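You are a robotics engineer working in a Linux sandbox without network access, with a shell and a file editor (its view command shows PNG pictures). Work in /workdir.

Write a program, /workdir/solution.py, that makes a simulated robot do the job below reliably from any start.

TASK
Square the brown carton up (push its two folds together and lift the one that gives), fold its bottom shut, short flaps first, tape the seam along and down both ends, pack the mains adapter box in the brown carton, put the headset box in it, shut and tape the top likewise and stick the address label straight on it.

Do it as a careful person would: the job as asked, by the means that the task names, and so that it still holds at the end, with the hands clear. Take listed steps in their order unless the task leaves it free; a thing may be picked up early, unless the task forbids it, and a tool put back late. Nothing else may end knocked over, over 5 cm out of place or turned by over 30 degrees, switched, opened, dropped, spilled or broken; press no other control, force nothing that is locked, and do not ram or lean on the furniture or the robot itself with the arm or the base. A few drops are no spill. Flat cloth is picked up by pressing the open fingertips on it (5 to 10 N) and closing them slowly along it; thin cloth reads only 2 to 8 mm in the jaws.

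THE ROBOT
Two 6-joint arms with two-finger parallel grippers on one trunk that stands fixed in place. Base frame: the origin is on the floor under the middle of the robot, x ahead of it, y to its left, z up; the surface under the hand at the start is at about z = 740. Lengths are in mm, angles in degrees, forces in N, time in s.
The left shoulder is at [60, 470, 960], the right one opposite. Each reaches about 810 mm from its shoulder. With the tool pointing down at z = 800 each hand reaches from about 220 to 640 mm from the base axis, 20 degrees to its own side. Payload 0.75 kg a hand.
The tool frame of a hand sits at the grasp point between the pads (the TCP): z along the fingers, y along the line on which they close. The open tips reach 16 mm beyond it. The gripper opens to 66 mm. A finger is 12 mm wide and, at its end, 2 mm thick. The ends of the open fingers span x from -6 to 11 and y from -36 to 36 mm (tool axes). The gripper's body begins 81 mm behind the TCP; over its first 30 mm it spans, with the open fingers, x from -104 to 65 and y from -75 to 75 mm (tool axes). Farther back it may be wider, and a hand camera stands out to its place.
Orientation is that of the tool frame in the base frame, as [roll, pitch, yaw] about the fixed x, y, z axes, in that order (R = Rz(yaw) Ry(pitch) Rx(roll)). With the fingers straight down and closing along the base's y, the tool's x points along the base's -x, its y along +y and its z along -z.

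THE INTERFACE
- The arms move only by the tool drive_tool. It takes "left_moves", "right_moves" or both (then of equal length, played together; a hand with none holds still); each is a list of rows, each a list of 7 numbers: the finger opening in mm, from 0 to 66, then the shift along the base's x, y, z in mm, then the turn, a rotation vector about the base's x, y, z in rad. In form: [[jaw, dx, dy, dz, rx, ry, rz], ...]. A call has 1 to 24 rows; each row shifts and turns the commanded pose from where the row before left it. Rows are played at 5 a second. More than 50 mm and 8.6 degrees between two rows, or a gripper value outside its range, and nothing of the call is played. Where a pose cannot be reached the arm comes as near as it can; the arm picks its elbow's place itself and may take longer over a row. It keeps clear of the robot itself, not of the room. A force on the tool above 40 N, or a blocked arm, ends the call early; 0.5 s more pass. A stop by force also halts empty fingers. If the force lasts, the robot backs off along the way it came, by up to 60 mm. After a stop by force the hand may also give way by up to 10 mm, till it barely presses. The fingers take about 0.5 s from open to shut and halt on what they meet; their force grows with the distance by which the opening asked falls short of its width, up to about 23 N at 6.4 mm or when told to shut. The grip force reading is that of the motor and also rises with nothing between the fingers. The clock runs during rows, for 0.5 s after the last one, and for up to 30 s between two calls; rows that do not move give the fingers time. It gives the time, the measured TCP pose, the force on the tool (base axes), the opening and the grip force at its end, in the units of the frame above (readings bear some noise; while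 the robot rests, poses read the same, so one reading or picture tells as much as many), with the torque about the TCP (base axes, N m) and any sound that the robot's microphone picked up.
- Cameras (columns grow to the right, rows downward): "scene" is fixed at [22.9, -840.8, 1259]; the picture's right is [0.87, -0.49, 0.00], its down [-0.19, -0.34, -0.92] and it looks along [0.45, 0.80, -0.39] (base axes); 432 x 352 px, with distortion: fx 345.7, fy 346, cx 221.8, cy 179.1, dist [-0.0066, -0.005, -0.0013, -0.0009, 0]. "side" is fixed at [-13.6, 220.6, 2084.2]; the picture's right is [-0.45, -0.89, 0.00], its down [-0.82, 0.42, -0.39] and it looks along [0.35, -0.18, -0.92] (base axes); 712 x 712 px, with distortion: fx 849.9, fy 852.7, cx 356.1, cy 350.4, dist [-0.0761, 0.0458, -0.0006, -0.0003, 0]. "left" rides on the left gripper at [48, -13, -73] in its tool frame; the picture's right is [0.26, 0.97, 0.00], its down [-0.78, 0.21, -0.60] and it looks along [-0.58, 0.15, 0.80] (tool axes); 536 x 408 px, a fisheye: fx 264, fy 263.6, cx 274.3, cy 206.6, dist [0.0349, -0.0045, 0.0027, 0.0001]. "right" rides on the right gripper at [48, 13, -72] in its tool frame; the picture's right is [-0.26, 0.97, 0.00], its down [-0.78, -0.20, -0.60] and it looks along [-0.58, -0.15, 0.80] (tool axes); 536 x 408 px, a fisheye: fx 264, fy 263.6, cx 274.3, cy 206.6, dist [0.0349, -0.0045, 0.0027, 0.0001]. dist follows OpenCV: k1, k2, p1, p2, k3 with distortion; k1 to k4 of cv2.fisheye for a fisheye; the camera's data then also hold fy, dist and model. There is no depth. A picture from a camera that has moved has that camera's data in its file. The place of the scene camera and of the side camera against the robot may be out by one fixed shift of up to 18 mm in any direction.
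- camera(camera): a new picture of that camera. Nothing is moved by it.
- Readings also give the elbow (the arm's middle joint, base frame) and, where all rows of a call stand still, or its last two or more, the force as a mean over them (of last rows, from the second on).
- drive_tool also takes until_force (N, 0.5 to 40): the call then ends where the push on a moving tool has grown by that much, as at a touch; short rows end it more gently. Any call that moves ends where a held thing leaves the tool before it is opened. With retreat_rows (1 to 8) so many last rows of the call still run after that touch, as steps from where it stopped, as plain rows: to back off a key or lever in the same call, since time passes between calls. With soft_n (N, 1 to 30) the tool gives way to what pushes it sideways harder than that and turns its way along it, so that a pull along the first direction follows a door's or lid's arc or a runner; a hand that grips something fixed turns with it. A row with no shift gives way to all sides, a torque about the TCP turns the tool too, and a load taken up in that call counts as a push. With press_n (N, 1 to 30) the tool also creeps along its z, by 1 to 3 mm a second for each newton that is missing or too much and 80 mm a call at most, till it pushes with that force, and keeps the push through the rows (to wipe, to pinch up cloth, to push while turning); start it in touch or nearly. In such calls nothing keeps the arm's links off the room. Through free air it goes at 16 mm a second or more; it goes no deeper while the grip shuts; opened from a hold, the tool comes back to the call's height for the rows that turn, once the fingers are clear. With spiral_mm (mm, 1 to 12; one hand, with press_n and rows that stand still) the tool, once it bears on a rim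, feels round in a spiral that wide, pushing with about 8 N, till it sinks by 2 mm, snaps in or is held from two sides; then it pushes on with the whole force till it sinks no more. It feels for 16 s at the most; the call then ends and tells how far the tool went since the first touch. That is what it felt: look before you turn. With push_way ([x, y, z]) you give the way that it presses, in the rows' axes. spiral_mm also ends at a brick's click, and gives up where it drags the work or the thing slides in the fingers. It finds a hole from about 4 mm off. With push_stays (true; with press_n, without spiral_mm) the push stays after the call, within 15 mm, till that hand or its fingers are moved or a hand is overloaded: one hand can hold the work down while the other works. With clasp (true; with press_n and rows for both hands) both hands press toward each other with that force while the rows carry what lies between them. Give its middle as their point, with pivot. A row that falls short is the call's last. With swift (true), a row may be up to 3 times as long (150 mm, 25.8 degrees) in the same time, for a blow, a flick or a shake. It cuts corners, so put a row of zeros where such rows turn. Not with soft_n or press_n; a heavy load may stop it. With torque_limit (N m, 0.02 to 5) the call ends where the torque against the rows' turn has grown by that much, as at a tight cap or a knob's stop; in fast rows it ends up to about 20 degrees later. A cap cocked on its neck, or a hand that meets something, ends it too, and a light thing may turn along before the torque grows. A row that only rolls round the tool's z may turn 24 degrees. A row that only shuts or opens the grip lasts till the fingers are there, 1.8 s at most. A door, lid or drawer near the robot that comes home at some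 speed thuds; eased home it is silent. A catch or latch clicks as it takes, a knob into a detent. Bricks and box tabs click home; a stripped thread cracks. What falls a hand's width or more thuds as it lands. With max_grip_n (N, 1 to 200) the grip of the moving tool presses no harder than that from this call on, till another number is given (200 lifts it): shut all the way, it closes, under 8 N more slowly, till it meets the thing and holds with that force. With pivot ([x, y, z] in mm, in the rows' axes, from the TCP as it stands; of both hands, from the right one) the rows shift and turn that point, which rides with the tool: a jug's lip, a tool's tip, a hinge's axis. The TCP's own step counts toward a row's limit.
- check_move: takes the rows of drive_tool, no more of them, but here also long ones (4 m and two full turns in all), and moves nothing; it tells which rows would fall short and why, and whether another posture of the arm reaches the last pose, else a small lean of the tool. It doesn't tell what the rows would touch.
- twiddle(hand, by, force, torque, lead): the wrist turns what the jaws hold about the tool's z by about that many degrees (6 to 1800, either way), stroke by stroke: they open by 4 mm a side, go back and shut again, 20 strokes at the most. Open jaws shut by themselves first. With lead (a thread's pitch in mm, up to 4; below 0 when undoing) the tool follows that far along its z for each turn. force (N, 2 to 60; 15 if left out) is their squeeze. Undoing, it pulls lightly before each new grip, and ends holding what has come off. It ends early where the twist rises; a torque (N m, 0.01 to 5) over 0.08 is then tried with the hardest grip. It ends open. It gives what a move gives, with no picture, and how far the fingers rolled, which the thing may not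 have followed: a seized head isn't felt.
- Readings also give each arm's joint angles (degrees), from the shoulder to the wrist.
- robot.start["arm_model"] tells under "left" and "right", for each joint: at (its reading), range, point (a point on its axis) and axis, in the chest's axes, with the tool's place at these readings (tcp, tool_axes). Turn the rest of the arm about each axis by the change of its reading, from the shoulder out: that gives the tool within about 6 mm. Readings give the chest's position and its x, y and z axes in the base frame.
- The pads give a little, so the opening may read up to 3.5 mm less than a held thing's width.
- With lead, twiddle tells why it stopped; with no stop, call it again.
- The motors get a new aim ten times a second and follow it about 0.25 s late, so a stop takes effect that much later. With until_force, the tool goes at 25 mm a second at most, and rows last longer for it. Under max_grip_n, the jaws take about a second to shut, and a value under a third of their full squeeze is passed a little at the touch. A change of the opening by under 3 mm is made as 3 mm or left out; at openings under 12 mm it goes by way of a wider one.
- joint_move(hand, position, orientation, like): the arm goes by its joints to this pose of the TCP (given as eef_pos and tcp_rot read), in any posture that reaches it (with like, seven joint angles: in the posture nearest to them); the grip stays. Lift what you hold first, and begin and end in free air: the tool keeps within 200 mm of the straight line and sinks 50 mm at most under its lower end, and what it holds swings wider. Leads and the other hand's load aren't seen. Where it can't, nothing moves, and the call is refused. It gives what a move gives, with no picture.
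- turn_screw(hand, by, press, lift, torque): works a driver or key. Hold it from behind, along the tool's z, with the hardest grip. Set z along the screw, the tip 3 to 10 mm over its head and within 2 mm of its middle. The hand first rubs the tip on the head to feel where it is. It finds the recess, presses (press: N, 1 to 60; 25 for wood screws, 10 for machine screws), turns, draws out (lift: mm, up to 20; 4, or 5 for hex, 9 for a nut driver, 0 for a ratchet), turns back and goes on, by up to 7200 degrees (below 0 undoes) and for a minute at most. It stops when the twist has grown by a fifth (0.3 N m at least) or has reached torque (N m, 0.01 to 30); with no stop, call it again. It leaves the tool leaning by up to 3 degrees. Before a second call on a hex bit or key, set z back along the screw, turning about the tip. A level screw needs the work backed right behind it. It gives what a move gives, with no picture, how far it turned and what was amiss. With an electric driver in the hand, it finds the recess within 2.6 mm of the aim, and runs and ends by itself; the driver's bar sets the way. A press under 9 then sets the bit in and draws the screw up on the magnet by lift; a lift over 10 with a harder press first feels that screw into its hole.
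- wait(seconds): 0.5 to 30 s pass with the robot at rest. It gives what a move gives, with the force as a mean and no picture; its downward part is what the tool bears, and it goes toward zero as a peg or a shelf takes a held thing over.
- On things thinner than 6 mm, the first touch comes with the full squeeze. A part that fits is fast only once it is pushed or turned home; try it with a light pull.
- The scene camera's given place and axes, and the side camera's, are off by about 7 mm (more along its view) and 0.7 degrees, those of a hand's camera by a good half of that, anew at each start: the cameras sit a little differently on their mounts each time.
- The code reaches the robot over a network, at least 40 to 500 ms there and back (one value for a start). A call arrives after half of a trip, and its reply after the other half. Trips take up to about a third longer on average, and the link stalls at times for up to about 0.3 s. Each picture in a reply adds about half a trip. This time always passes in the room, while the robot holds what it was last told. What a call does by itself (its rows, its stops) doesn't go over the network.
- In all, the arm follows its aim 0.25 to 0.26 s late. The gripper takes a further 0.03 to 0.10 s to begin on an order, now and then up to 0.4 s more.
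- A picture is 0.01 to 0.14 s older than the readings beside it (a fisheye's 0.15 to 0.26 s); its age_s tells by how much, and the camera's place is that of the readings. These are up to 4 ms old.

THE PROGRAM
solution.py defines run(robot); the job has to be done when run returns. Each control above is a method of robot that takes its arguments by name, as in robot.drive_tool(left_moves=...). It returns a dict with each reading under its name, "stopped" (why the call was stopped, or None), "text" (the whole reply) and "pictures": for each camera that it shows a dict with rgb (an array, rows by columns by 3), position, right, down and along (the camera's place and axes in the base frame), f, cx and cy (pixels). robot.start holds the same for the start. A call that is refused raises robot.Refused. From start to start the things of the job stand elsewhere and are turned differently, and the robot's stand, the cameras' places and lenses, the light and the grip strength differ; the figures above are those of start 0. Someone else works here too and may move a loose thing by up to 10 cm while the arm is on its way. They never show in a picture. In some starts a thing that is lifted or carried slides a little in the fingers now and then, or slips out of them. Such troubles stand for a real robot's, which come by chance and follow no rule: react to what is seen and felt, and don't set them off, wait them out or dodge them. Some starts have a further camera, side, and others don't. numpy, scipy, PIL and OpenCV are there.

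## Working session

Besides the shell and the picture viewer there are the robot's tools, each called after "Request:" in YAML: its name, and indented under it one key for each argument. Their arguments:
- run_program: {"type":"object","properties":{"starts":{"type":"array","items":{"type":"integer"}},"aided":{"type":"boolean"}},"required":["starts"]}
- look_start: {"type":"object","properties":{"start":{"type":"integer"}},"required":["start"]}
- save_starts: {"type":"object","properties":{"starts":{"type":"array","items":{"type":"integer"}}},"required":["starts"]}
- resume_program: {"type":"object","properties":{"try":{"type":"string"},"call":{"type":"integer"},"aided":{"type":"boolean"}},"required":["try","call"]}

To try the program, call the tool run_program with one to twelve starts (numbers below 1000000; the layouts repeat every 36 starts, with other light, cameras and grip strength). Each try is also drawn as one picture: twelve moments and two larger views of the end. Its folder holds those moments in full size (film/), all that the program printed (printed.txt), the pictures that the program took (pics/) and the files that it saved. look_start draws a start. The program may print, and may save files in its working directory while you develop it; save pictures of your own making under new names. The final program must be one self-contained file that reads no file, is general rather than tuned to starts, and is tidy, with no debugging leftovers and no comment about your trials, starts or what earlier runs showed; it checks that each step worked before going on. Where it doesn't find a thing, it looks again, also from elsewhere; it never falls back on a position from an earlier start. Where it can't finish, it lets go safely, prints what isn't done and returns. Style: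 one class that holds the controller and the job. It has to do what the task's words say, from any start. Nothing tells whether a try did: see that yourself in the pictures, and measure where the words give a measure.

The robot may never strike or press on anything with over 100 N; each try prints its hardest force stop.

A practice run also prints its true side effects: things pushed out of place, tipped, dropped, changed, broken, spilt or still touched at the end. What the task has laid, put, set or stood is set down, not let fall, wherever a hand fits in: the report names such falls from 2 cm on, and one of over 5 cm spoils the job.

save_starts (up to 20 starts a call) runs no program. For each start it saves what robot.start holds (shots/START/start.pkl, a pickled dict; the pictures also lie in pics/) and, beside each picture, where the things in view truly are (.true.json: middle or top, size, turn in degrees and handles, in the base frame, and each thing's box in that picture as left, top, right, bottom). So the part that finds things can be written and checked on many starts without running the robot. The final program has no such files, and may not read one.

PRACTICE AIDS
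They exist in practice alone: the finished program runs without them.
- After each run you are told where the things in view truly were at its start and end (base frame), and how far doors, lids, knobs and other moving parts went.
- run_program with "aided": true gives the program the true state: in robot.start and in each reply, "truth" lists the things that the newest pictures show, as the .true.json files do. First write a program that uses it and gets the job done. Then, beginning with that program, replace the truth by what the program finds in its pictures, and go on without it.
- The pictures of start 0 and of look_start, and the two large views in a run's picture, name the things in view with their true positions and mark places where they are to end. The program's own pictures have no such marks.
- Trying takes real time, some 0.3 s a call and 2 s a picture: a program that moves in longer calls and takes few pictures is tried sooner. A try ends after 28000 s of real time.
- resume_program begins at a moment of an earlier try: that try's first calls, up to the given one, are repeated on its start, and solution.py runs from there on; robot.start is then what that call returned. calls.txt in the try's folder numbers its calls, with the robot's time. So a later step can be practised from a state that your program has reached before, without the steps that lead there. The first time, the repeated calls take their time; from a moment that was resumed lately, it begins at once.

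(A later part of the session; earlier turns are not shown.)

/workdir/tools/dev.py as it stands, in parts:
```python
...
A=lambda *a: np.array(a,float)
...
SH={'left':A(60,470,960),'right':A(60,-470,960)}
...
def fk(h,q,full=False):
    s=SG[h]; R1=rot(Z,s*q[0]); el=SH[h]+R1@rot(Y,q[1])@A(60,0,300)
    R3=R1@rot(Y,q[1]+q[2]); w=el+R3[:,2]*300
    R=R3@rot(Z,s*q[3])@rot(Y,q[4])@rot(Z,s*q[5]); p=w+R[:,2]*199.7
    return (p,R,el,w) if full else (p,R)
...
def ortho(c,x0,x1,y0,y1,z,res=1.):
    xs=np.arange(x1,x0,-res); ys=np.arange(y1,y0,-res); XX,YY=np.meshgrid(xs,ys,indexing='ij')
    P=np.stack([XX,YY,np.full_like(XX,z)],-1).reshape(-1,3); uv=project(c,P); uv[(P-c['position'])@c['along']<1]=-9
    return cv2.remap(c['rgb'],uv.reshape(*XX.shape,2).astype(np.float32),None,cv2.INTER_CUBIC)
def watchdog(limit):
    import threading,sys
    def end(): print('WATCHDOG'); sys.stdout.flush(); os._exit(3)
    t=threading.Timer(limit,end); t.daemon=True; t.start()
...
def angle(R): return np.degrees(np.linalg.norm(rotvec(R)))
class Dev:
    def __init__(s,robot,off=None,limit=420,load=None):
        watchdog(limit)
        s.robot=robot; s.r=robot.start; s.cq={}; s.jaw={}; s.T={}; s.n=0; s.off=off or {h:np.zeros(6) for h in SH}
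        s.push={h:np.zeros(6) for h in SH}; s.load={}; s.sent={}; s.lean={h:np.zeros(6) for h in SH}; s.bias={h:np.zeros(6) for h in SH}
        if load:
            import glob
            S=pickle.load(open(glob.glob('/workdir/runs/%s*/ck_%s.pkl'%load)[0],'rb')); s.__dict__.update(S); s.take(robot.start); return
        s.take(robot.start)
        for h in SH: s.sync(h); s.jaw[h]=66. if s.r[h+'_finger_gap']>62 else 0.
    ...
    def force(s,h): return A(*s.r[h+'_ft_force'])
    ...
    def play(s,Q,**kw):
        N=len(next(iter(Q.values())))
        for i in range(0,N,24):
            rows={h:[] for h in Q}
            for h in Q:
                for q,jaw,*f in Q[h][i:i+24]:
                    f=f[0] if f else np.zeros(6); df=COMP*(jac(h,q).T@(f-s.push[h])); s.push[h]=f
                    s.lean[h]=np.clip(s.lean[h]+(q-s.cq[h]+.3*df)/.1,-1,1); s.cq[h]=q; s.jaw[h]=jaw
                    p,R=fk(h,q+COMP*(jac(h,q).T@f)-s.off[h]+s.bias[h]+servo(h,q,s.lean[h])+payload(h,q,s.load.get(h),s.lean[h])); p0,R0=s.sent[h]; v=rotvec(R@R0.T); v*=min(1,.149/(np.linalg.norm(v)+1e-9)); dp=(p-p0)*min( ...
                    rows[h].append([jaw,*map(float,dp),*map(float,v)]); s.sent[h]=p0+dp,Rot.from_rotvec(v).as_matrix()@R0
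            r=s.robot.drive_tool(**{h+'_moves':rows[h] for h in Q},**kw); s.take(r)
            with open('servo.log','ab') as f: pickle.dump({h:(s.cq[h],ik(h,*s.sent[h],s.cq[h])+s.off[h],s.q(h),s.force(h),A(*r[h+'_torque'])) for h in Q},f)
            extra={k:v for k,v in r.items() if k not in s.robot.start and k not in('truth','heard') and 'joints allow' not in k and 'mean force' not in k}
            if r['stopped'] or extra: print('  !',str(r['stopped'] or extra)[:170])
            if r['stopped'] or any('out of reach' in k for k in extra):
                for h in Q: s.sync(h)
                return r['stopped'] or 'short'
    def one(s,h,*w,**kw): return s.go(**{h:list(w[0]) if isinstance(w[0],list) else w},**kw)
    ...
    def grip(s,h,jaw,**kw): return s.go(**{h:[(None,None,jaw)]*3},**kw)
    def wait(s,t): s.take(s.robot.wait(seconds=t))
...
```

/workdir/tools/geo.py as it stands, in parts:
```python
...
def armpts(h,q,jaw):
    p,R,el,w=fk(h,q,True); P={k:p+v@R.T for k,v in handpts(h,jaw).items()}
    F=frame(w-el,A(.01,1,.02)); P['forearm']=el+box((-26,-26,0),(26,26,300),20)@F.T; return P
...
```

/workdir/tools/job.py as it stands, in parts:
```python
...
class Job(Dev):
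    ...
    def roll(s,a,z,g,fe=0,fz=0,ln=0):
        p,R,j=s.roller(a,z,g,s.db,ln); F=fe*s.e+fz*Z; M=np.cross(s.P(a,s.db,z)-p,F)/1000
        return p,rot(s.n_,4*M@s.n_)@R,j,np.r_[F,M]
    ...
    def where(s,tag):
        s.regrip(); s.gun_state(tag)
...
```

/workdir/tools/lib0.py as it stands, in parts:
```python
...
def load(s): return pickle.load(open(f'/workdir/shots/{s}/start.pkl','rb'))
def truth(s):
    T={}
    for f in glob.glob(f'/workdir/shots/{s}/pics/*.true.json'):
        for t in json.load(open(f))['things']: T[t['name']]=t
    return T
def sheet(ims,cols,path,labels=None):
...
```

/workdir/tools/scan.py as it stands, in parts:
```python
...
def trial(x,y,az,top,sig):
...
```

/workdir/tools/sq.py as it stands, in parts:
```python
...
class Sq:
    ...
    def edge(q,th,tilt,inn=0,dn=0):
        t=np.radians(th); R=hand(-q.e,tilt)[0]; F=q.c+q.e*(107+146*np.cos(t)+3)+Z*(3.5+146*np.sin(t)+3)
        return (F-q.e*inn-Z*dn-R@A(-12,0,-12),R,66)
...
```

View /workdir/view/a.png

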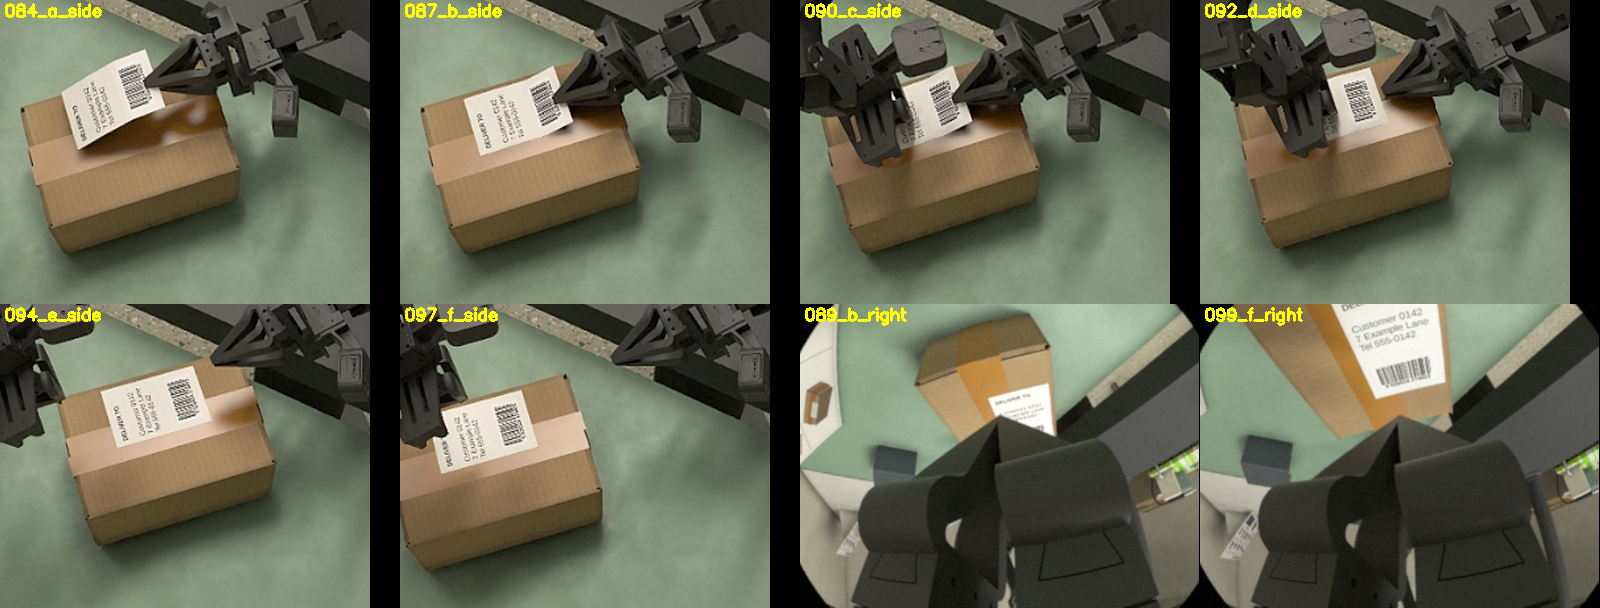

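```bash
cd /workdir
python3 tools/layouts.py; python3 - <<'E'
import pickle
L=pickle.load(open('/workdir/tools/layouts.pkl','rb'))
for s,l in L.items():
    T=l['T']; f=lambda n:('%4d %4d %4d'%(*T[n]['centre'][:2],T[n]['yaw']) if n in T else '   ?    ?    ?')
    print('%2d e%d|'%(s,l['edge']),'|'.join(f(n) for n in('brown carton','mains adapter box','headset box','label feeder','blue tape gun')))
import collections
print(collections.Counter(n for l in L.values() for n in l['T'] if 'carton' not in n))
E
```

```text
[230, 182, 188, 294, 232, 206, 200, 248, 194, 290, 246, 282, 242, 244, 190, 238, 180, 190, 280, 232, 176, 176, 248, 234, 166, 198, 288, 166, 286, 230, 192, 328, 230, 236, 298, 176]
 0 e230|  471  -62  -88| 308  115   91| 404  240  153| 608  146  -76|   ?    ?    ?
 1 e182|  390  -88  -81| 279  239   77| 273  106   67| 507  205  -90|   ?    ?    ?
 2 e188|  318 -258  -81| 375   17  -13| 279  167  136| 521   60 -108| 404 -627  -10
 3 e294|  470  -78  -99| 380  133   77| 471  111 -105| 642  129 -128| 590 -476   -6
 4 e232|  366  -37  -67| 305  196   89| 404  156   -2| 613  215  -55|   ?    ?    ?
 5 e206|  431    9 -100| 254  137   49| 270  258  178| 563  214  -76|   ?    ?    ?
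 6 e200|  446  -60  -84| 309  222 -129| 339  109   15| 495  145 -108|   ?    ?    ?
 7 e248|  414 -141  -81| 332   82  -77| 430  125    1| 577  101 -121|   ?    ?    ?
 8 e194|  305  -71  -88| 255  135  106| 452  126   28| 414  300  -79|   ?    ?    ?
 9 e290|  492 -193  -80| 487    9  175| 435  109 -176| 604  135  -78| 509 -589    8
10 e246|  371 -170  -86| 349   14 -141| 493  169  -84| 546   22  -64|   ?    ?    ?
11 e282|  458  -62 -104| 365  193  -94| 477  166   45| 639   97 -123|   ?    ?    ?
12 e242|  469 -239  -99| 393   15   46| 401  141    1| 554  108  -96| 457 -643   -6
13 e244|  355 -171  -92| 336   41  -72| 371  210 -148| 540  173 -112|   ?    ?    ?
14 e190|  335 -228 -102| 387  124  -84| 270   43  168| 519  -28 -104| 392 -618  -15
15 e238|  351 -134  -69| 376  217  -15| 350  107 -146| 573  127  -60|   ?    ?    ?
16 e180|  309   21  -74| 241  276   84| 364  251  112| 568  183  -74| 453 -348   14
17 e190|  366    0  -90| 370  208 -178| 370  327  116| 507  255  -90| 400 -411   10
18 e280|  424  -53  -64| 366  177 -180| 507  167   37| 654  213 -101|   ?    ?    ?
19 e232|  366 -126  -68| 405   94 -174| 366  239  146|   ?    ?    ?|   ?    ?    ?
20 e176|  362 -131  -86| 243  174   81| 343  129  -30|   ?    ?    ?|   ?    ?    ?
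21 e176|  332 -115  -52| 267  100   13| 315  214  143| 471  220 -109|   ?    ?    ?
22 e248|  394 -227  -75| 349  101  153| 454  -26 -113|   ?    ?    ?| 492 -560   24
23 e234|  365 -171  -50| 310   62   65| 433   92   99| 573   20  -88|   ?    ?    ?
24 e166|  366  -50  -90| 244  263  -97| 380  165 -121| 507  205  -90|   ?    ?    ?
25 e198|  374 -126  -56| 226  116  -83| 355  128    9| 570   67  -80| 463 -541   20
26 e288|  436  -56  -97| 345  187   34| 481  133   69|   ?    ?    ?|   ?    ?    ?
27 e166|  396  -15  -82| 246  330 -160| 283  209   56| 508  283  -71|   ?    ?    ?
28 e286|  421 -200  -86| 409  -12   81| 397  155 -116|   ?    ?    ?|   ?    ?    ?
29 e230|  404  -92  -70| 327  132  145| 354  252 -149| 618  124  -85|   ?    ?    ?
30 e192|  366  -50  -90| 263  121  -93| 363  271  125| 507  205  -90|   ?    ?    ?
31 e328|  470  -58  -83| 414  166  102| 563  151   61| 716  253  -77|   ?    ?    ?
32 e230|  475  -34 -136| 359  309  146| 400  183  143| 546  248  -74|   ?    ?    ?
33 e236|  402 -127  -80| 415   92  134| 352  218   -8| 619   50  -83|   ?    ?    ?
34 e298|  447 -136  -59| 443  196  169| 371   87  -49| 665   76 -106|   ?    ?    ?
35 e176|  280  -78  -63| 240  166  102| 332  241  -96| 452  226  -81|   ?    ?    ?
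Counter({'mains adapter box': 36, 'headset box': 36, 'address label': 36, 'label feeder': 31, 'leaflet': 10, 'blue tape gun': 9})
```

View /workdir/view/a.png

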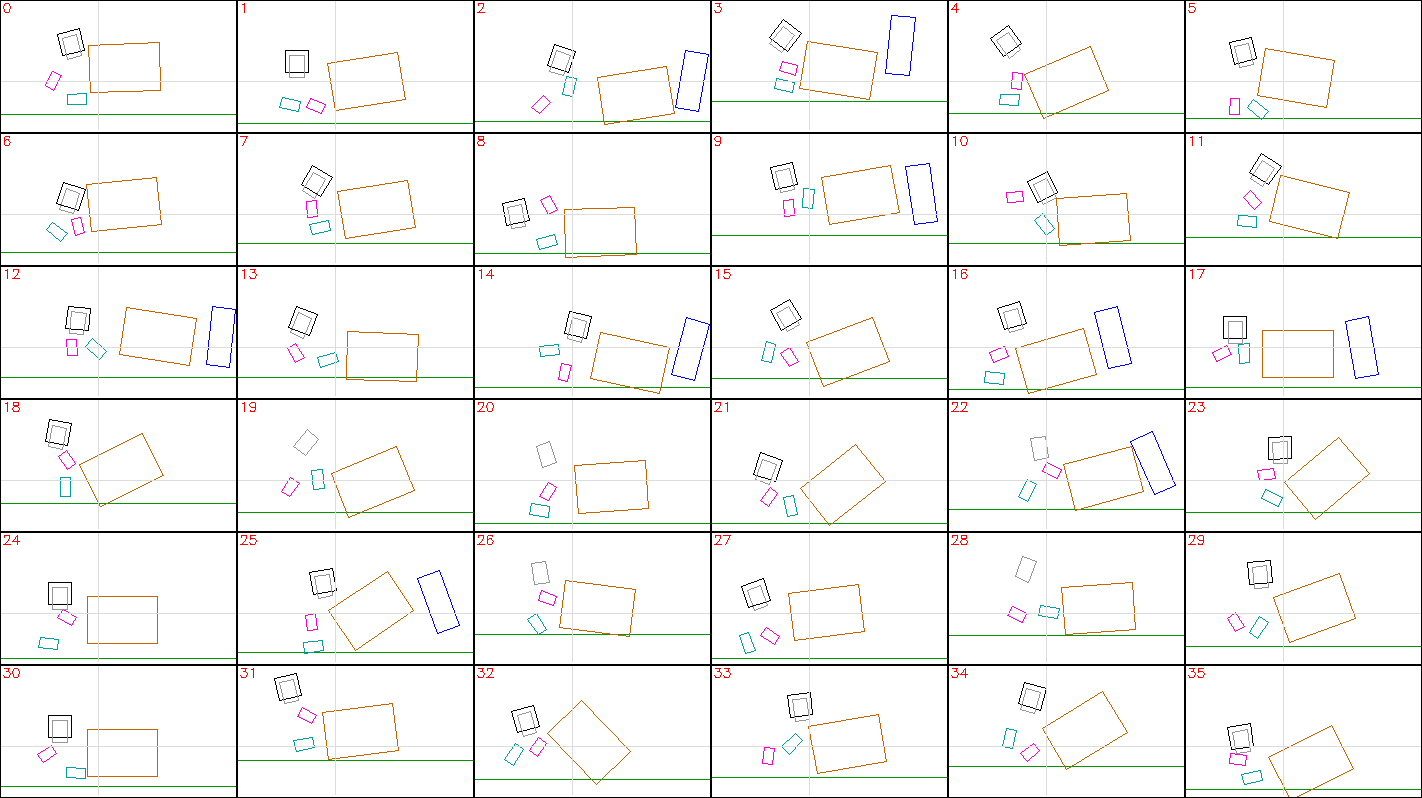

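```bash
cd /workdir; cat > /tmp/o.py <<'E'
import sys; sys.path.insert(0,'/workdir/tools')
from dev import *; from lib0 import *
ims=[]
for s in range(36):
    st=load(s); o=ortho(st['pictures']['side'],100,900,-800,550,740,5.); o2=ortho(st['pictures']['scene'],100,900,-800,550,740,5.); m=o.sum(2)==0; o[m]=o2[m]
    o=(255*(o/255.)**.8).astype(np.uint8)
    for x in(400,600): cv2.line(o,(0,(900-x)//5),(270,(900-x)//5),(255,255,0),1)
    cv2.line(o,(110,0),(110,160),(255,255,0),1); ims.append(o)
    if s<36: 
        T=truth(s)
        if 'leaflet' in T: print(s,T['leaflet']['centre'],T['leaflet']['size'],T['leaflet']['yaw'],end=';')
sheet(ims,6,'/workdir/view/a.png',list(range(36)))
print({truth(s)['brown carton']['centre'][2] for s in range(36)},{tuple(load(s)['chest position']) for s in range(36)})
print(load(3)['arm_model']['left']); print(load(3).keys(), load(3)['pictures']['left'].keys())
E
python3 /tmp/o.py; python3 tools/e3.py
```

```text
2 [701.0, -319.0, 873.0] [420.0, 193.0, 265.0] -85.0;5 [735.0, -126.0, 873.0] [420.0, 193.0, 265.0] -89.0;7 [794.0, -178.0, 873.0] [420.0, 193.0, 265.0] -94.0;8 [669.0, -32.0, 873.0] [420.0, 193.0, 265.0] -74.0;11 [804.0, -248.0, 873.0] [420.0, 193.0, 265.0] -95.0;12 [761.0, -268.0, 873.0] [420.0, 193.0, 265.0] -101.0;13 [696.0, -271.0, 873.0] [420.0, 193.0, 265.0] -87.0;14 [740.0, -379.0, 873.0] [420.0, 193.0, 265.0] -98.0;16 [761.0, -22.0, 873.0] [420.0, 193.0, 265.0] -91.0;27 [709.0, -46.0, 873.0] [420.0, 193.0, 265.0] -108.0;{742.0} {(0.1, 0.2, 959.9), (0.0, -0.1, 959.7), (0.1, 0.0, 960.0), (-0.1, 0.2, 959.7), (0.0, 0.1, 960.0), (0.0, -0.2, 960.0), (-0.1, 0.0, 960.1), (0.0, 0.1, 960.1), (0.2, -0.0, 960.1), (-0.0, -0.2, 960.1), (0.1, 0.0, 959.8), (-0.1, 0.0, 959.8), (0.1, 0.0, 959.9), (0.3, -0.3, 960.2), (-0.1, 0.0, 959.9), (0.0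, 0.1, 959.9), (0.2, -0.0, 959.9), (-0.1, 0.1, 960.0), (0.1, -0.2, 959.8), (0.0, -0.1, 960.0), (-0.2, 0.1, 959.9), (-0.2, -0.1, 960.0), (-0.1, 0.2, 960.1), (0.0, -0.1, 959.8), (0.1, -0.1, 960.0), (0.1, -0.1, 960.1), (0.0, 0.0, 960.0), (-0.0, 0.2, 959.9), (-0.2, -0.1, 959.9), (-0.0, -0.0, 960.1)}
{'at': [50.3, 8.11, 0.0, 82.42, 0.07, 90.69, 50.01], 'range': [[-175.0, 175.0], [-104.0, 70.0], [0.0, 0.0], [2.0, 178.0], [-175.0, 175.0], [-105.0, 126.0], [-175.0, 175.0]], 'point': [[60.0, 470.0, -48.0], [60.0, 470.0, 0.0], [60.0, 470.0, 0.0], [124.7, 392.1, 288.6], [252.4, 238.2, 286.8], [316.3, 161.3, 285.8], [314.8, 162.9, 181.1]], 'axis': [[0.0, 0.0, -1.0], [0.7695, 0.6387, 0.0], [0.0, 0.0, 0.0], [0.7695, 0.6387, 0.0], [-0.6387, 0.7694, 0.0092], [0.7694, 0.6387, -0.0011], [0.0144, -0.0156, 0.9998]], 'slides': [False, False, False, False, False, False, False], 'tcp': [313.5, 164.4, 86.1], 'tool_axes': [[-0.9999, 0.0043, 0.0137], [0.0045, 0.9999, 0.0155], [-0.0136, 0.0156, -0.9998]]}
dict_keys(['stopped', 'text', 'time_s', 'left_eef_pos', 'left_tcp_rot', 'left_ft_force', 'left_torque', 'left_finger_gap', 'left_grip_force', 'left_joint angles', 'left_elbow', 'right_eef_pos', 'right_tcp_rot', 'right_ft_force', 'right_torque', 'right_finger_gap', 'right_grip_force', 'right_joint angles', 'right_elbow', 'chest position', 'chest axes', 'pictures', 'arm_model']) dict_keys(['position', 'right', 'down', 'along', 'f', 'cx', 'cy', 'fy', 'dist', 'model', 'age_s', 'rgb'])
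start17 left off chi 1.47 med err [5.18 2.14 3.91 0.52 0.84 0.3 ]
   off [ 0.95 -0.03  0.32 -0.84 -2.1   2.24] cam [ 2.69  3.36 -2.11 -0.07 -0.16 -0.09]
start17 left off+comp chi 1.41 med err [4.93 2.49 3.57 0.47 0.86 0.32]
start17 left off+comp+play chi 1.41 med err [4.99 2.47 3.56 0.47 0.87 0.32]
start17 left all chi 1.38 med err [4.52 2.39 3.73 0.46 0.9  0.22]
   off [ 0.94 -0.94  0.7  -0.84 -2.13  2.34] cam [ 2.    3.25  0.45 -0.07 -0.11 -0.09] 
   comp [0.   0.06 0.   1.27 0.55 0.56] play [ 0.   -0.06  0.04 -0.08  0.   -0.06] dir [ 0.09  0.04  0.03  0.01 -0.01 -0.06]
start17 right off chi 1.95 med err [3.45 3.74 3.23 0.66 0.6  0.35]
   off [ 0.49 -0.11  0.22 -4.19  1.65 -0.78] cam [-6.56 -2.64  3.72 -0.2   0.57  0.01]
start17 right off+comp chi 1.77 med err [2.84 4.36 3.5  0.66 0.55 0.34]
start17 right off+comp+play chi 1.76 med err [2.66 4.36 3.5  0.65 0.51 0.34]
start17 right all chi 1.75 med err [2.48 4.05 3.48 0.62 0.52 0.31]
   off [ 0.49  1.25 -0.2  -4.1   1.95 -0.93] cam [-5.87 -3.4   3.28 -0.36  0.34  0.01] 
   comp [-0.   -0.17 -0.01  0.44 -0.33  0.2 ] play [ 0.   -0.   -0.01 -0.02  0.13  0.15] dir [-0.05  0.02 -0.01  0.04 -0.02 -0.04]
start24 right off chi 7.40 med err [2.81 4.58 5.6  0.84 0.62 0.13]
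   off [ 2.   -0.35  0.87 -4.18 -2.24 -4.81] cam [ 1.58  6.58 -1.67 -0.32  0.37 -0.1 ]
start24 right off+comp chi 7.38 med err [2.13 5.3  5.29 0.8  0.57 0.15]
start24 right off+comp+play chi 7.38 med err [2.31 5.39 5.26 0.85 0.54 0.17]
start24 right all chi 7.34 med err [2.17 4.82 4.98 0.88 0.55 0.16]
   off [ 1.91 -1.11  0.86 -4.03 -2.07 -4.99] cam [ 1.47  6.76  0.32 -0.18  0.26 -0.1 ] 
   comp [-0.    0.06 -0.    1.6   0.42  0.05] play [-0.    0.17  0.05 -0.12 -0.01  0.1 ] dir [ 0.07  0.1   0.18 -0.1   0.09  0.06]
```

View /workdir/view/a.png

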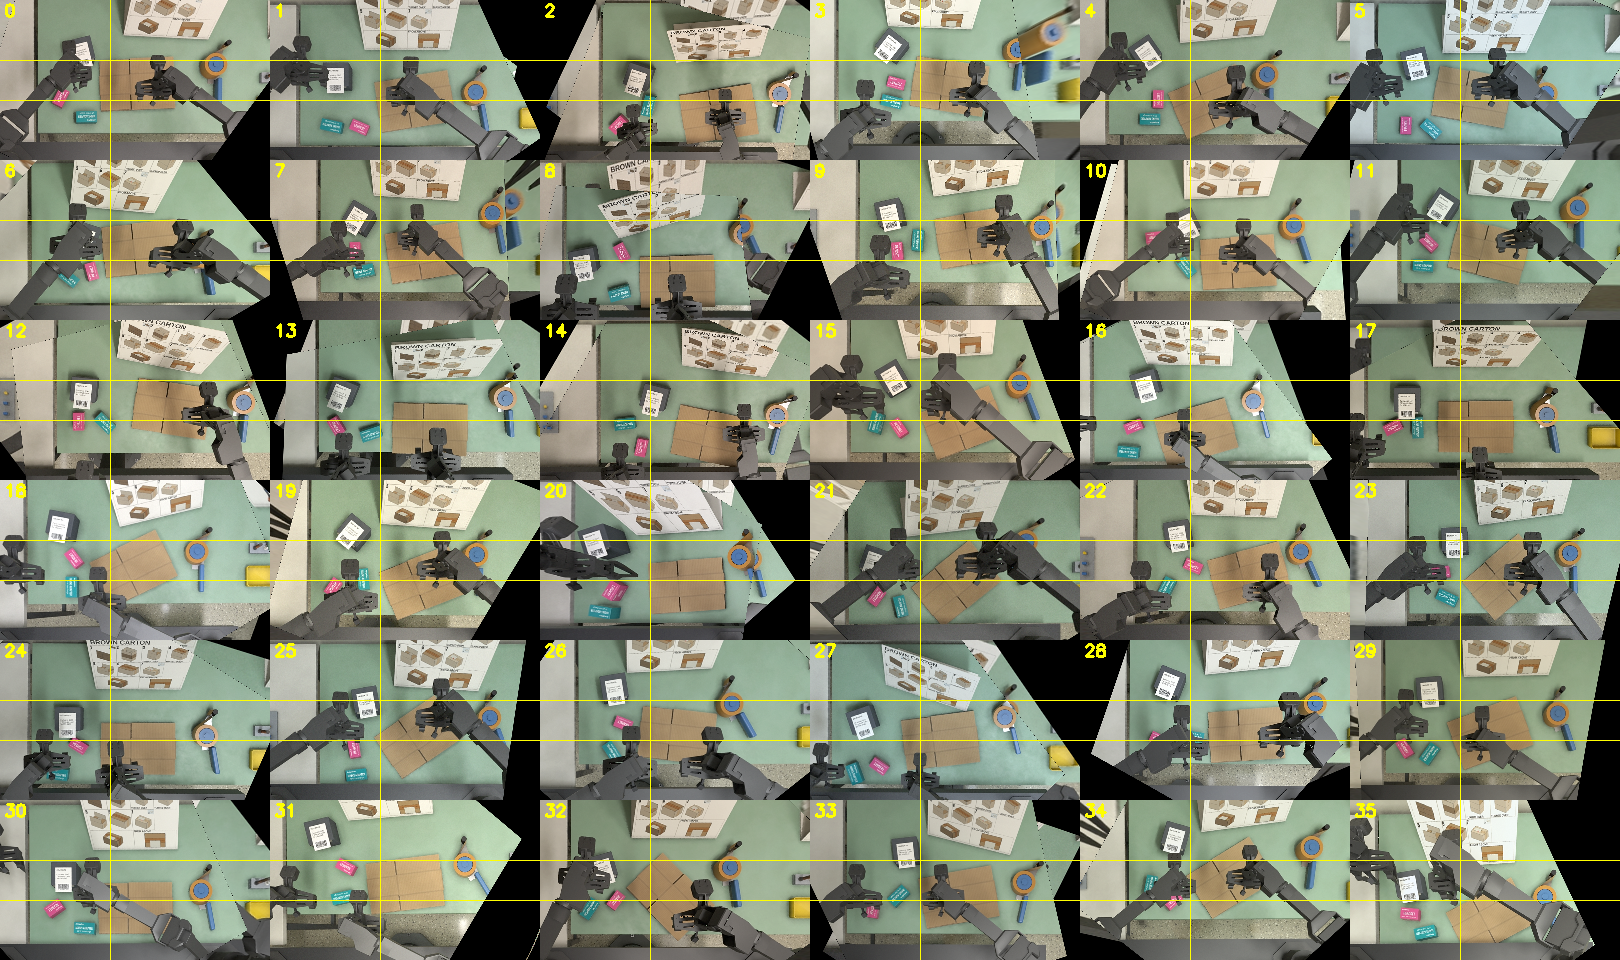

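```bash
cd /workdir; cat > /tmp/c.py <<'E'
import sys; sys.path.insert(0,'/workdir/tools')
from dev import *; from lib0 import *
H=np.zeros((400,400)); H2=np.zeros((400,400)); tab=[]; ims=[]
for s in range(36):
    st=load(s)
    for cam in('left','right'):
        im=st['pictures'][cam]['rgb']; f=np.log(cv2.GaussianBlur(im.astype(np.float32),(0,0),1)+4); r=f[...,0]-f[...,1]; b=f[...,2]-f[...,1]; v=f.max(2)
        g=(r<-.1)&(r>-.55)&(b<-.08)&(b>-.5)&(v>4.2); t=np.median(r[g]),np.median(b[g]),np.median(v[g]); tab.append((*t,g.mean()))
        ok=v>t[2]-1.1
        H+=np.histogram2d(-(b-t[1])[ok],(r-t[0])[ok],400,[[-1.5,1.5],[-1.5,1.5]])[0]
        H2+=np.histogram2d(-(v-t[2]).ravel(),(r-t[0]).ravel(),400,[[-1,3],[-1.5,1.5]])[0]
        if s%3==0 and cam==('left','right')[s%2]: ims.append(cv2.resize(im,(300,228),interpolation=cv2.INTER_AREA))
tab=np.array(tab); np.set_printoptions(precision=2); print(tab.min(0),np.median(tab,0),tab.max(0))
def col(H,ys):
    o=cv2.applyColorMap((np.log1p(H)/np.log1p(H.max())*255).astype(np.uint8),cv2.COLORMAP_TURBO)[...,::-1].copy(); o=cv2.resize(o,(600,600),interpolation=0)
    for k in range(0,600,100): cv2.line(o,(k,0),(k,600),(90,90,90)); cv2.putText(o,'%.1f'%(k/200-1.5),(k+2,595),0,.4,(255,255,255))
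    for k,t in ys: cv2.line(o,(0,k),(600,k),(90,90,90)); cv2.putText(o,t,(2,k-2),0,.4,(255,255,255))
    return o
top=np.hstack([col(H,[(k,'%.1f'%(1.5-k/200)) for k in range(100,600,100)]),col(H2,[(k,'%.1f'%(1-k/150)) for k in range(75,600,75)])])
Image.fromarray(np.vstack([top]+[np.hstack(ims[i:i+4]) for i in(0,4,8)])).save('/workdir/view/a.png')
E
python3 /tmp/c.py
```

```text
[-0.25 -0.27  4.86  0.07] [-0.16 -0.2   5.1   0.24] [-0.11 -0.12  5.32  0.32]
```

View /workdir/view/a.png

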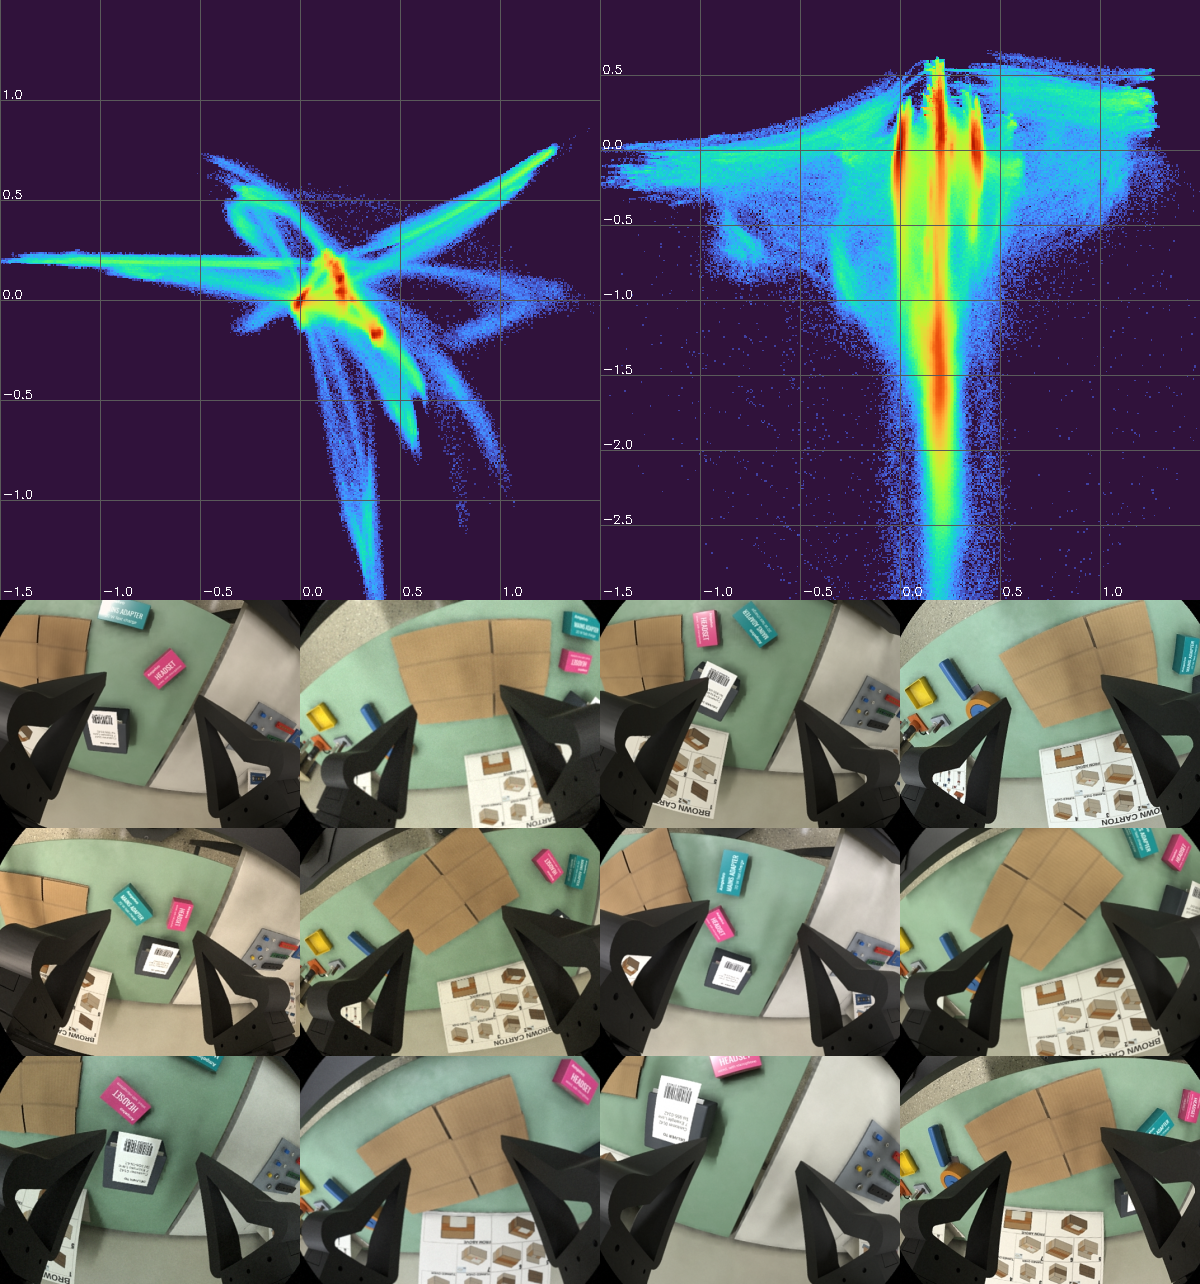

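```bash
cd /workdir; ls runs/04[7-9]*/p*right.pkl runs/05*/p*right.pkl runs/06*/p*right.pkl 2>/dev/null | tr '\n' ' '; python3 - <<'E'
import sys; sys.path.insert(0,'/workdir/tools')
from dev import *; from lib0 import *
E=[];M=[]
for s in range(36):
    st=load(s)
    for h in SH:
        q=np.delete(A(*st[h+'_joint angles']),2); p,R=fk(h,q); Rr=Rot.from_euler('xyz',st[h+'_tcp_rot'],degrees=True).as_matrix(); E.append([*(p-st[h+'_eef_pos']),angle(R@Rr.T)])
        c=st['pictures'][h]
        if h=='left': M.append([*(Rr.T@(c['position']-A(*st[h+'_eef_pos']))),*(Rr.T@c['along']*100),c['f'],c['cx'],c['cy'],*c['rgb'].shape[:2]])
np.set_printoptions(precision=2); print(np.mean(E,0),np.std(E,0)); print(np.min(M,0),np.max(M,0))
E
```

```text
runs/047_start17/p019__right.pkl runs/047_start17/p021__right.pkl runs/050_start17/p002__right.pkl runs/050_start17/p005_lift_right.pkl runs/050_start17/p007_up_right.pkl runs/051_start17/p002__right.pkl runs/051_start17/p005_lift_right.pkl runs/052_start17/p001_n_right.pkl runs/052_start17/p002_n_right.pkl runs/052_start17/p003_n_right.pkl runs/052_start17/p004_n_right.pkl runs/052_start17/p005_n_right.pkl runs/064_start17/p031_ends_right.pkl runs/065_start17/p035_ends_right.pkl runs/068_start17/p022_ends_right.pkl [ 0.19  0.08 -0.08  0.1 ] [0.24 0.36 0.28 0.04]
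[ 47.03 -14.11 -72.35 -57.84  15.15  80.13 264.   274.3  206.6  408.   536.  ] [ 49.48 -11.68 -71.26 -57.45  15.48  80.39 264.   274.3  206.6  408.   536.  ]
```

```bash
cd /workdir; python3 - <<'E'
import sys; sys.path.insert(0,'/workdir/tools')
from dev import *; from lib0 import *
fs='runs/050_start17/p002__right.pkl runs/050_start17/p005_lift_right.pkl runs/050_start17/p007_up_right.pkl runs/052_start17/p001_n_right.pkl runs/052_start17/p003_n_right.pkl runs/052_start17/p005_n_right.pkl'.split()
sheet([pickle.load(open(f,'rb'))['p']['rgb'] for f in fs],3,'view/a.png')
E
```

```text
(no output)
```

View /workdir/view/a.png

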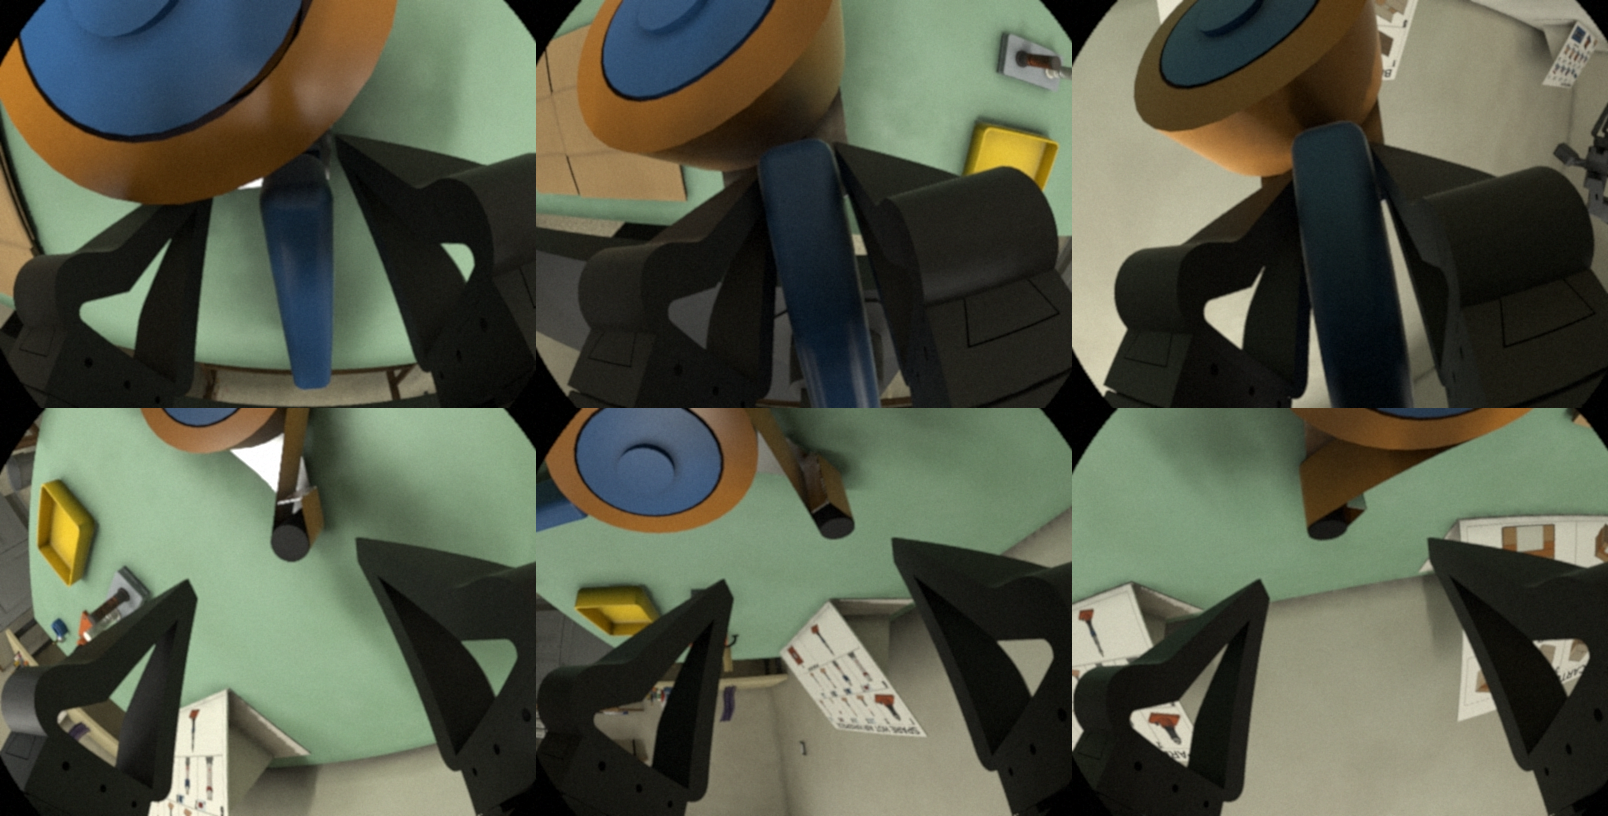

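```bash
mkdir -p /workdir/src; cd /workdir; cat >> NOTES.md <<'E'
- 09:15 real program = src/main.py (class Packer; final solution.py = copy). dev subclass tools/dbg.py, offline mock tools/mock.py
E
cat > src/main.py <<'E'
"""Erect, pack, tape and label the brown carton with two arms and the cameras on their hands.

Lengths are in mm, angles in degrees and forces in N, in the base frame unless said otherwise.
A place is (x, y, yaw). The carton's own frame has a along its seam (from the left hand's end to
the right hand's), b across it (away from the robot) and z up from the hinges of its upper flaps.
"""
import itertools
import math

import cv2
import numpy as np
from scipy.spatial.transform import Rotation


def vec(*values):
    return np.array(values, float)


def sin(angle):
    return math.sin(math.radians(angle))


def cos(angle):
    return math.cos(math.radians(angle))


def cross(a, b):
    return vec(a[1] * b[2] - a[2] * b[1], a[2] * b[0] - a[0] * b[2], a[0] * b[1] - a[1] * b[0])


def norm(v):
    return math.sqrt(v @ v)


def unit(v):
    return v / (norm(v) + 1e-12)


def heading(yaw):
    return vec(cos(yaw), sin(yaw), 0)


def lean(toward, tilt):
    """The direction that leans by tilt from straight down toward a level direction."""
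    return toward * sin(tilt) - Z * cos(tilt)


def rot(axis, angle):
    x, y, z = unit(axis)
    skew = np.array([[0, -z, y], [z, 0, -x], [-y, x, 0]])
    return EYE + sin(angle) * skew + (1 - cos(angle)) * skew @ skew


def rotvec(matrix):
    return Rotation.from_matrix(matrix).as_rotvec()


def frame(z, x):
    """The axes whose z is given and whose x lies as near as it can to the given one."""
    z = unit(z)
    x = unit(x - z * (x @ z))
    return np.array([x, cross(z, x), z]).T


def wrap(angle, period=360):
    return (angle + period / 2) % period - period / 2


def grid(*axes):
    return np.array(list(itertools.product(*axes)), float)


def disc(x, y, radius, *levels):
    return np.array([(x + radius * cos(a), y + radius * sin(a), z) for z in levels for a in range(0, 360, 12)])


def placed(points, place, z):
    return points @ rot(Z, place[2]).T + vec(place[0], place[1], z)


EYE = np.eye(3)
X, Y, Z = EYE
HANDS = ("left", "right")
SIDE = {"left": -1, "right": 1}

# The arms: geometry, joint ranges and how far the soft joints give (degrees per N m).
SHOULDER = {"left": vec(60, 470, 960), "right": vec(60, -470, 960)}
UPPER_ARM, FOREARM, TOOL, REACH = 305.94, 300, 199.7, 599
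LOWEST, HIGHEST = vec(-175, -104, 2, -175, -105, -175), vec(175, 70, 178, 175, 126, 175)
COMPLIANCE = vec(0.6, 0.4, 0.35, 0.7, 0.7, 2.5)

# The hand, in its tool frame.
TIP = vec(5, 0, 16)
FINGER = np.array([(x, y, z) for xs, y, z in (((-1, 11), 2, 16), ((-8, 14), 7, 0), ((-16, 18), 13, -20),
                                              ((-32, -5, 22), 24, -52)) for x in xs], float)
BODY = np.vstack([grid((-36, 22), range(-75, 76, 30), (-81, -111)), grid((-104, -70), (-22, 22), (-88, -125)),
                  grid((65,), (-26, 0, 26), (-70, -98)), grid((-28, 28), (-28, 28), (-150, -215))])

# Pictures are redrawn as by a pinhole camera; WOBBLE is how far a camera may be from where it is reckoned.
PICTURE, FOCAL, CENTRE = (720, 520), 240, vec(360, 260)
WOBBLE = vec(2.5, 2.5, 2.5, 0.35, 0.35, 0.35)

# The things. The carton's upper hinges are at SLEEVE while it stands on open flaps, else at UPRIGHT.
TABLE, SLEEVE, UPRIGHT = 740, 916, 842
ADAPTER, HEADSET, LABEL, GUN = "mains adapter box", "headset box", "address label", "tape gun"
BOXES = {ADAPTER: ("teal", vec(100, 54, 36)), HEADSET: ("pink", vec(85, 52, 32))}
LABEL_Z, GUN_Z, GUN_WEIGHT = 815, 769, 4.3
ROLLER, NOSE = vec(141, -51, 0), vec(153, -14, -29)
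GUN_PARTS = [("blue", grid((-153, -22), (-25, -3), (-16, 16))), ("blue", disc(39.5, 8.5, 37, 26)),
             ("orange", disc(39.5, 8.5, 53, -24, 25))]
GUN_BODY = np.vstack([disc(39.5, 8.5, 53, -27, 27)[::3], grid((100, 153), (-63, -20), (-29, 29))])
# Room that each thing takes: middle, half sizes, corner radius and height, in its own frame.
SOLIDS = {ADAPTER: [(0, 0, 50, 27, 0, 36)], HEADSET: [(0, 0, 42.5, 26, 0, 32)],
          LABEL: [(26, 0, 59, 60, 0, 75), (0, 0, 57, 38, 0, 77)],
          GUN: [(-88, -14, 66, 11, 0, 46), (39.5, 8.5, 0, 0, 53, 60), (110, -35, 43, 28, 0, 58)]}


class Packer:
    """The controller and the job."""

    def __init__(self, robot):
        self.robot = robot
        self.reading = robot.start
        self.heard = ""
        self.offset = {hand: np.zeros(6) for hand in HANDS}
        self.aim, self.sent, self.push, self.drift, self.lens, self.mount, self.tint = ({} for _ in range(7))
        self.jaw = dict.fromkeys(HANDS, 66.0)
        for hand in HANDS:
            self.resync(hand)
            self.set_up_camera(hand)
        self.trial = None
        self.things, self.plan = {}, {}
        self.edge, self.free, self.backdrop = None, None, None
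        self.top, self.carton, self.along, self.across = None, None, X, Y
        self.grip, self.gun_home = None, None

    # ---------------------------------------------------------------- kinematics

    @staticmethod
    def links(hand, q):
        """The tool's position and axes, and each joint's axis and a point on it."""
        side, shoulder = SIDE[hand], SHOULDER[hand]
        base = rot(Z, side * q[0])
        elbow = shoulder + base @ rot(Y, q[1]) @ vec(60, 0, 300)
        fore = base @ rot(Y, q[1] + q[2])
        wrist = elbow + FOREARM * fore[:, 2]
        rolled = fore @ rot(Z, side * q[3])
        axes = rolled @ rot(Y, q[4]) @ rot(Z, side * q[5])
        joints = np.array([side * Z, base[:, 1], base[:, 1], side * fore[:, 2], rolled[:, 1], side * axes[:, 2]])
        return wrist + TOOL * axes[:, 2], axes, joints, np.array([shoulder, shoulder, elbow, wrist, wrist, wrist])

    def tool(self, hand, q=None):
        """The tool's position and axes at these joint angles, or where it is aimed."""
        return self.links(hand, self.aim[hand] if q is None else q)[:2]

    def joints(self, hand):
        return np.delete(vec(*self.reading[hand + "_joint angles"]), 2) + self.offset[hand]

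    def fingertip(self, hand):
        position, axes = self.tool(hand, self.joints(hand))
        return position + axes @ TIP

    def gap(self, hand):
        return self.reading[hand + "_finger_gap"]

    def margin(self, hand, q):
        read = q - self.offset[hand]
        return min((read - LOWEST).min(), (HIGHEST - read).min())

    def solve(self, hand, position, axes, like=None):
        """Joint angles for a pose, and by how much the tool had to lean for the arm to reach it."""
        side, outward = SIDE[hand], position - SHOULDER[hand]
        for slack in range(26):
            leant = rot(cross(axes[:, 2], outward), slack) @ axes if slack else axes
            wrist = outward - TOOL * leant[:, 2]
            far = norm(wrist)
            if not 100 < far < REACH:
                continue
            turn, rise = np.degrees([math.atan2(wrist[1], wrist[0]), math.acos(wrist[2] / far)])
            upper = math.degrees(math.acos((UPPER_ARM ** 2 + far ** 2 - FOREARM ** 2) / (2 * UPPER_ARM * far)))
            lower = math.degrees(math.acos((FOREARM ** 2 + far ** 2 - UPPER_ARM ** 2) / (2 * FOREARM * far)))
            m = (rot(Z, turn) @ rot(Y, rise + lower)).T @ leant
            postures = [np.r_[side * turn, rise - upper - 11.31, upper + lower + 11.31, np.degrees(
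                [side * math.atan2(s * m[1, 2], s * m[0, 2]), s * math.acos(max(-1, min(1, m[2, 2]))),
                 side * math.atan2(s * m[2, 1], -s * m[2, 0])])] for s in ((1,) if like is None else (1, -1))]
            q = postures[0] if like is None else min(postures, key=lambda p: np.abs(p - like).sum())
            if self.margin(hand, q) > 1:
                return q, slack
        raise RuntimeError(f"the {hand} arm cannot reach {position.round()}")

    def command(self, hand, q, push):
        """The pose to command so that the soft joints come to q against weight, friction and a push."""
        position, axes, joints, points = self.links(hand, q)

        def torques(point, force):
            return (np.cross(point - points, force) * joints).sum(1) / 1000

        weight = sum(torques(point, -10 * mass * Z) * (np.arange(6) <= last) for mass, point, last in
                     ((1.0, points[2], 1), (0.6, points[3], 2), (0.9, points[3] + 80 * axes[:, 2], 5)))
        bend = COMPLIANCE * (torques(position, push[:3]) + joints @ push[3:])
        friction = vec(0.32, 0.2, 0.28, 0.15, 0.15, 0.33) + abs(weight) * vec(0, 0.058, 0.055, 0, 0, 0)
        sag = -weight * vec(0, 0.13, 0.12, 0.6, 0.6, 0)
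        if hand == "right" and self.grip is not None:
            load = COMPLIANCE * torques(position + axes @ vec(52, 0, 45), GUN_WEIGHT * Z)
            sag, friction = sag + load, friction + 0.15 * abs(load)
        change = q - self.aim[hand] + 0.3 * (bend - COMPLIANCE * (
            torques(position, self.push[hand][:3]) + joints @ self.push[hand][3:]))
        self.drift[hand] = np.clip(self.drift[hand] + change / 0.1, -1, 1)
        self.aim[hand], self.push[hand] = q, push
        return self.tool(hand, q - self.offset[hand] + bend + sag + friction * self.drift[hand])

    # ---------------------------------------------------------------- moving

    @staticmethod
    def pose(point, axes, jaw, force=np.zeros(3), part=TIP):
        """A waypoint that brings a part of the tool to a point and pushes there with a force."""
        arm = axes @ part
        return point - arm, axes, jaw, np.r_[force, cross(arm, force) / 1000]

    def shifted(self, hand, shift, jaw=None):
        position, axes = self.tool(hand)
        return position + shift, axes, self.jaw[hand] if jaw is None else jaw, np.zeros(6)

    def note(self, reply):
        self.reading = reply
        self.heard += reply.get("heard") or ""

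    def resync(self, hand):
        self.aim[hand], self.push[hand], self.drift[hand] = self.joints(hand), np.zeros(6), np.zeros(6)
        self.sent[hand] = self.tool(hand, self.aim[hand] - self.offset[hand])

    def anchor(self, hand, waypoint):
        """Go to a pose in free air by an absolute move, from which later rows are counted."""
        q = self.solve(hand, *waypoint[:2])[0]
        position, axes = self.sent[hand] = self.command(hand, q, np.zeros(6))
        self.note(self.robot.joint_move(
            hand=hand, position=position.tolist(), like=np.insert(q - self.offset[hand], 2, 0).tolist(),
            orientation=Rotation.from_matrix(axes).as_euler("xyz", degrees=True).tolist()))

    def play(self, paths, **options):
        """Drive the hands through lists of (joint angles, jaw, push)."""
        for first in range(0, max(map(len, paths.values())), 24):
            rows = {hand + "_moves": [self.row(hand, *point) for point in path[first:first + 24]]
                    for hand, path in paths.items()}
            self.note(self.robot.drive_tool(**rows, **options))
            trouble = self.reading["stopped"] or next((key for key in self.reading if "out of reach" in key), None)
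            if trouble:
                for hand in HANDS:
                    self.resync(hand)
                raise RuntimeError(f"a move was cut short ({trouble})")

    def row(self, hand, q, jaw, push):
        position, axes = self.command(hand, q, push)
        was_position, was_axes = self.sent[hand]
        shift, turn = position - was_position, rotvec(axes @ was_axes.T)
        shift, turn = unit(shift) * min(norm(shift), 49.5), unit(turn) * min(norm(turn), 0.149)
        self.sent[hand] = was_position + shift, Rotation.from_rotvec(turn).as_matrix() @ was_axes
        self.jaw[hand] = jaw
        return [float(jaw), *shift.tolist(), *turn.tolist()]

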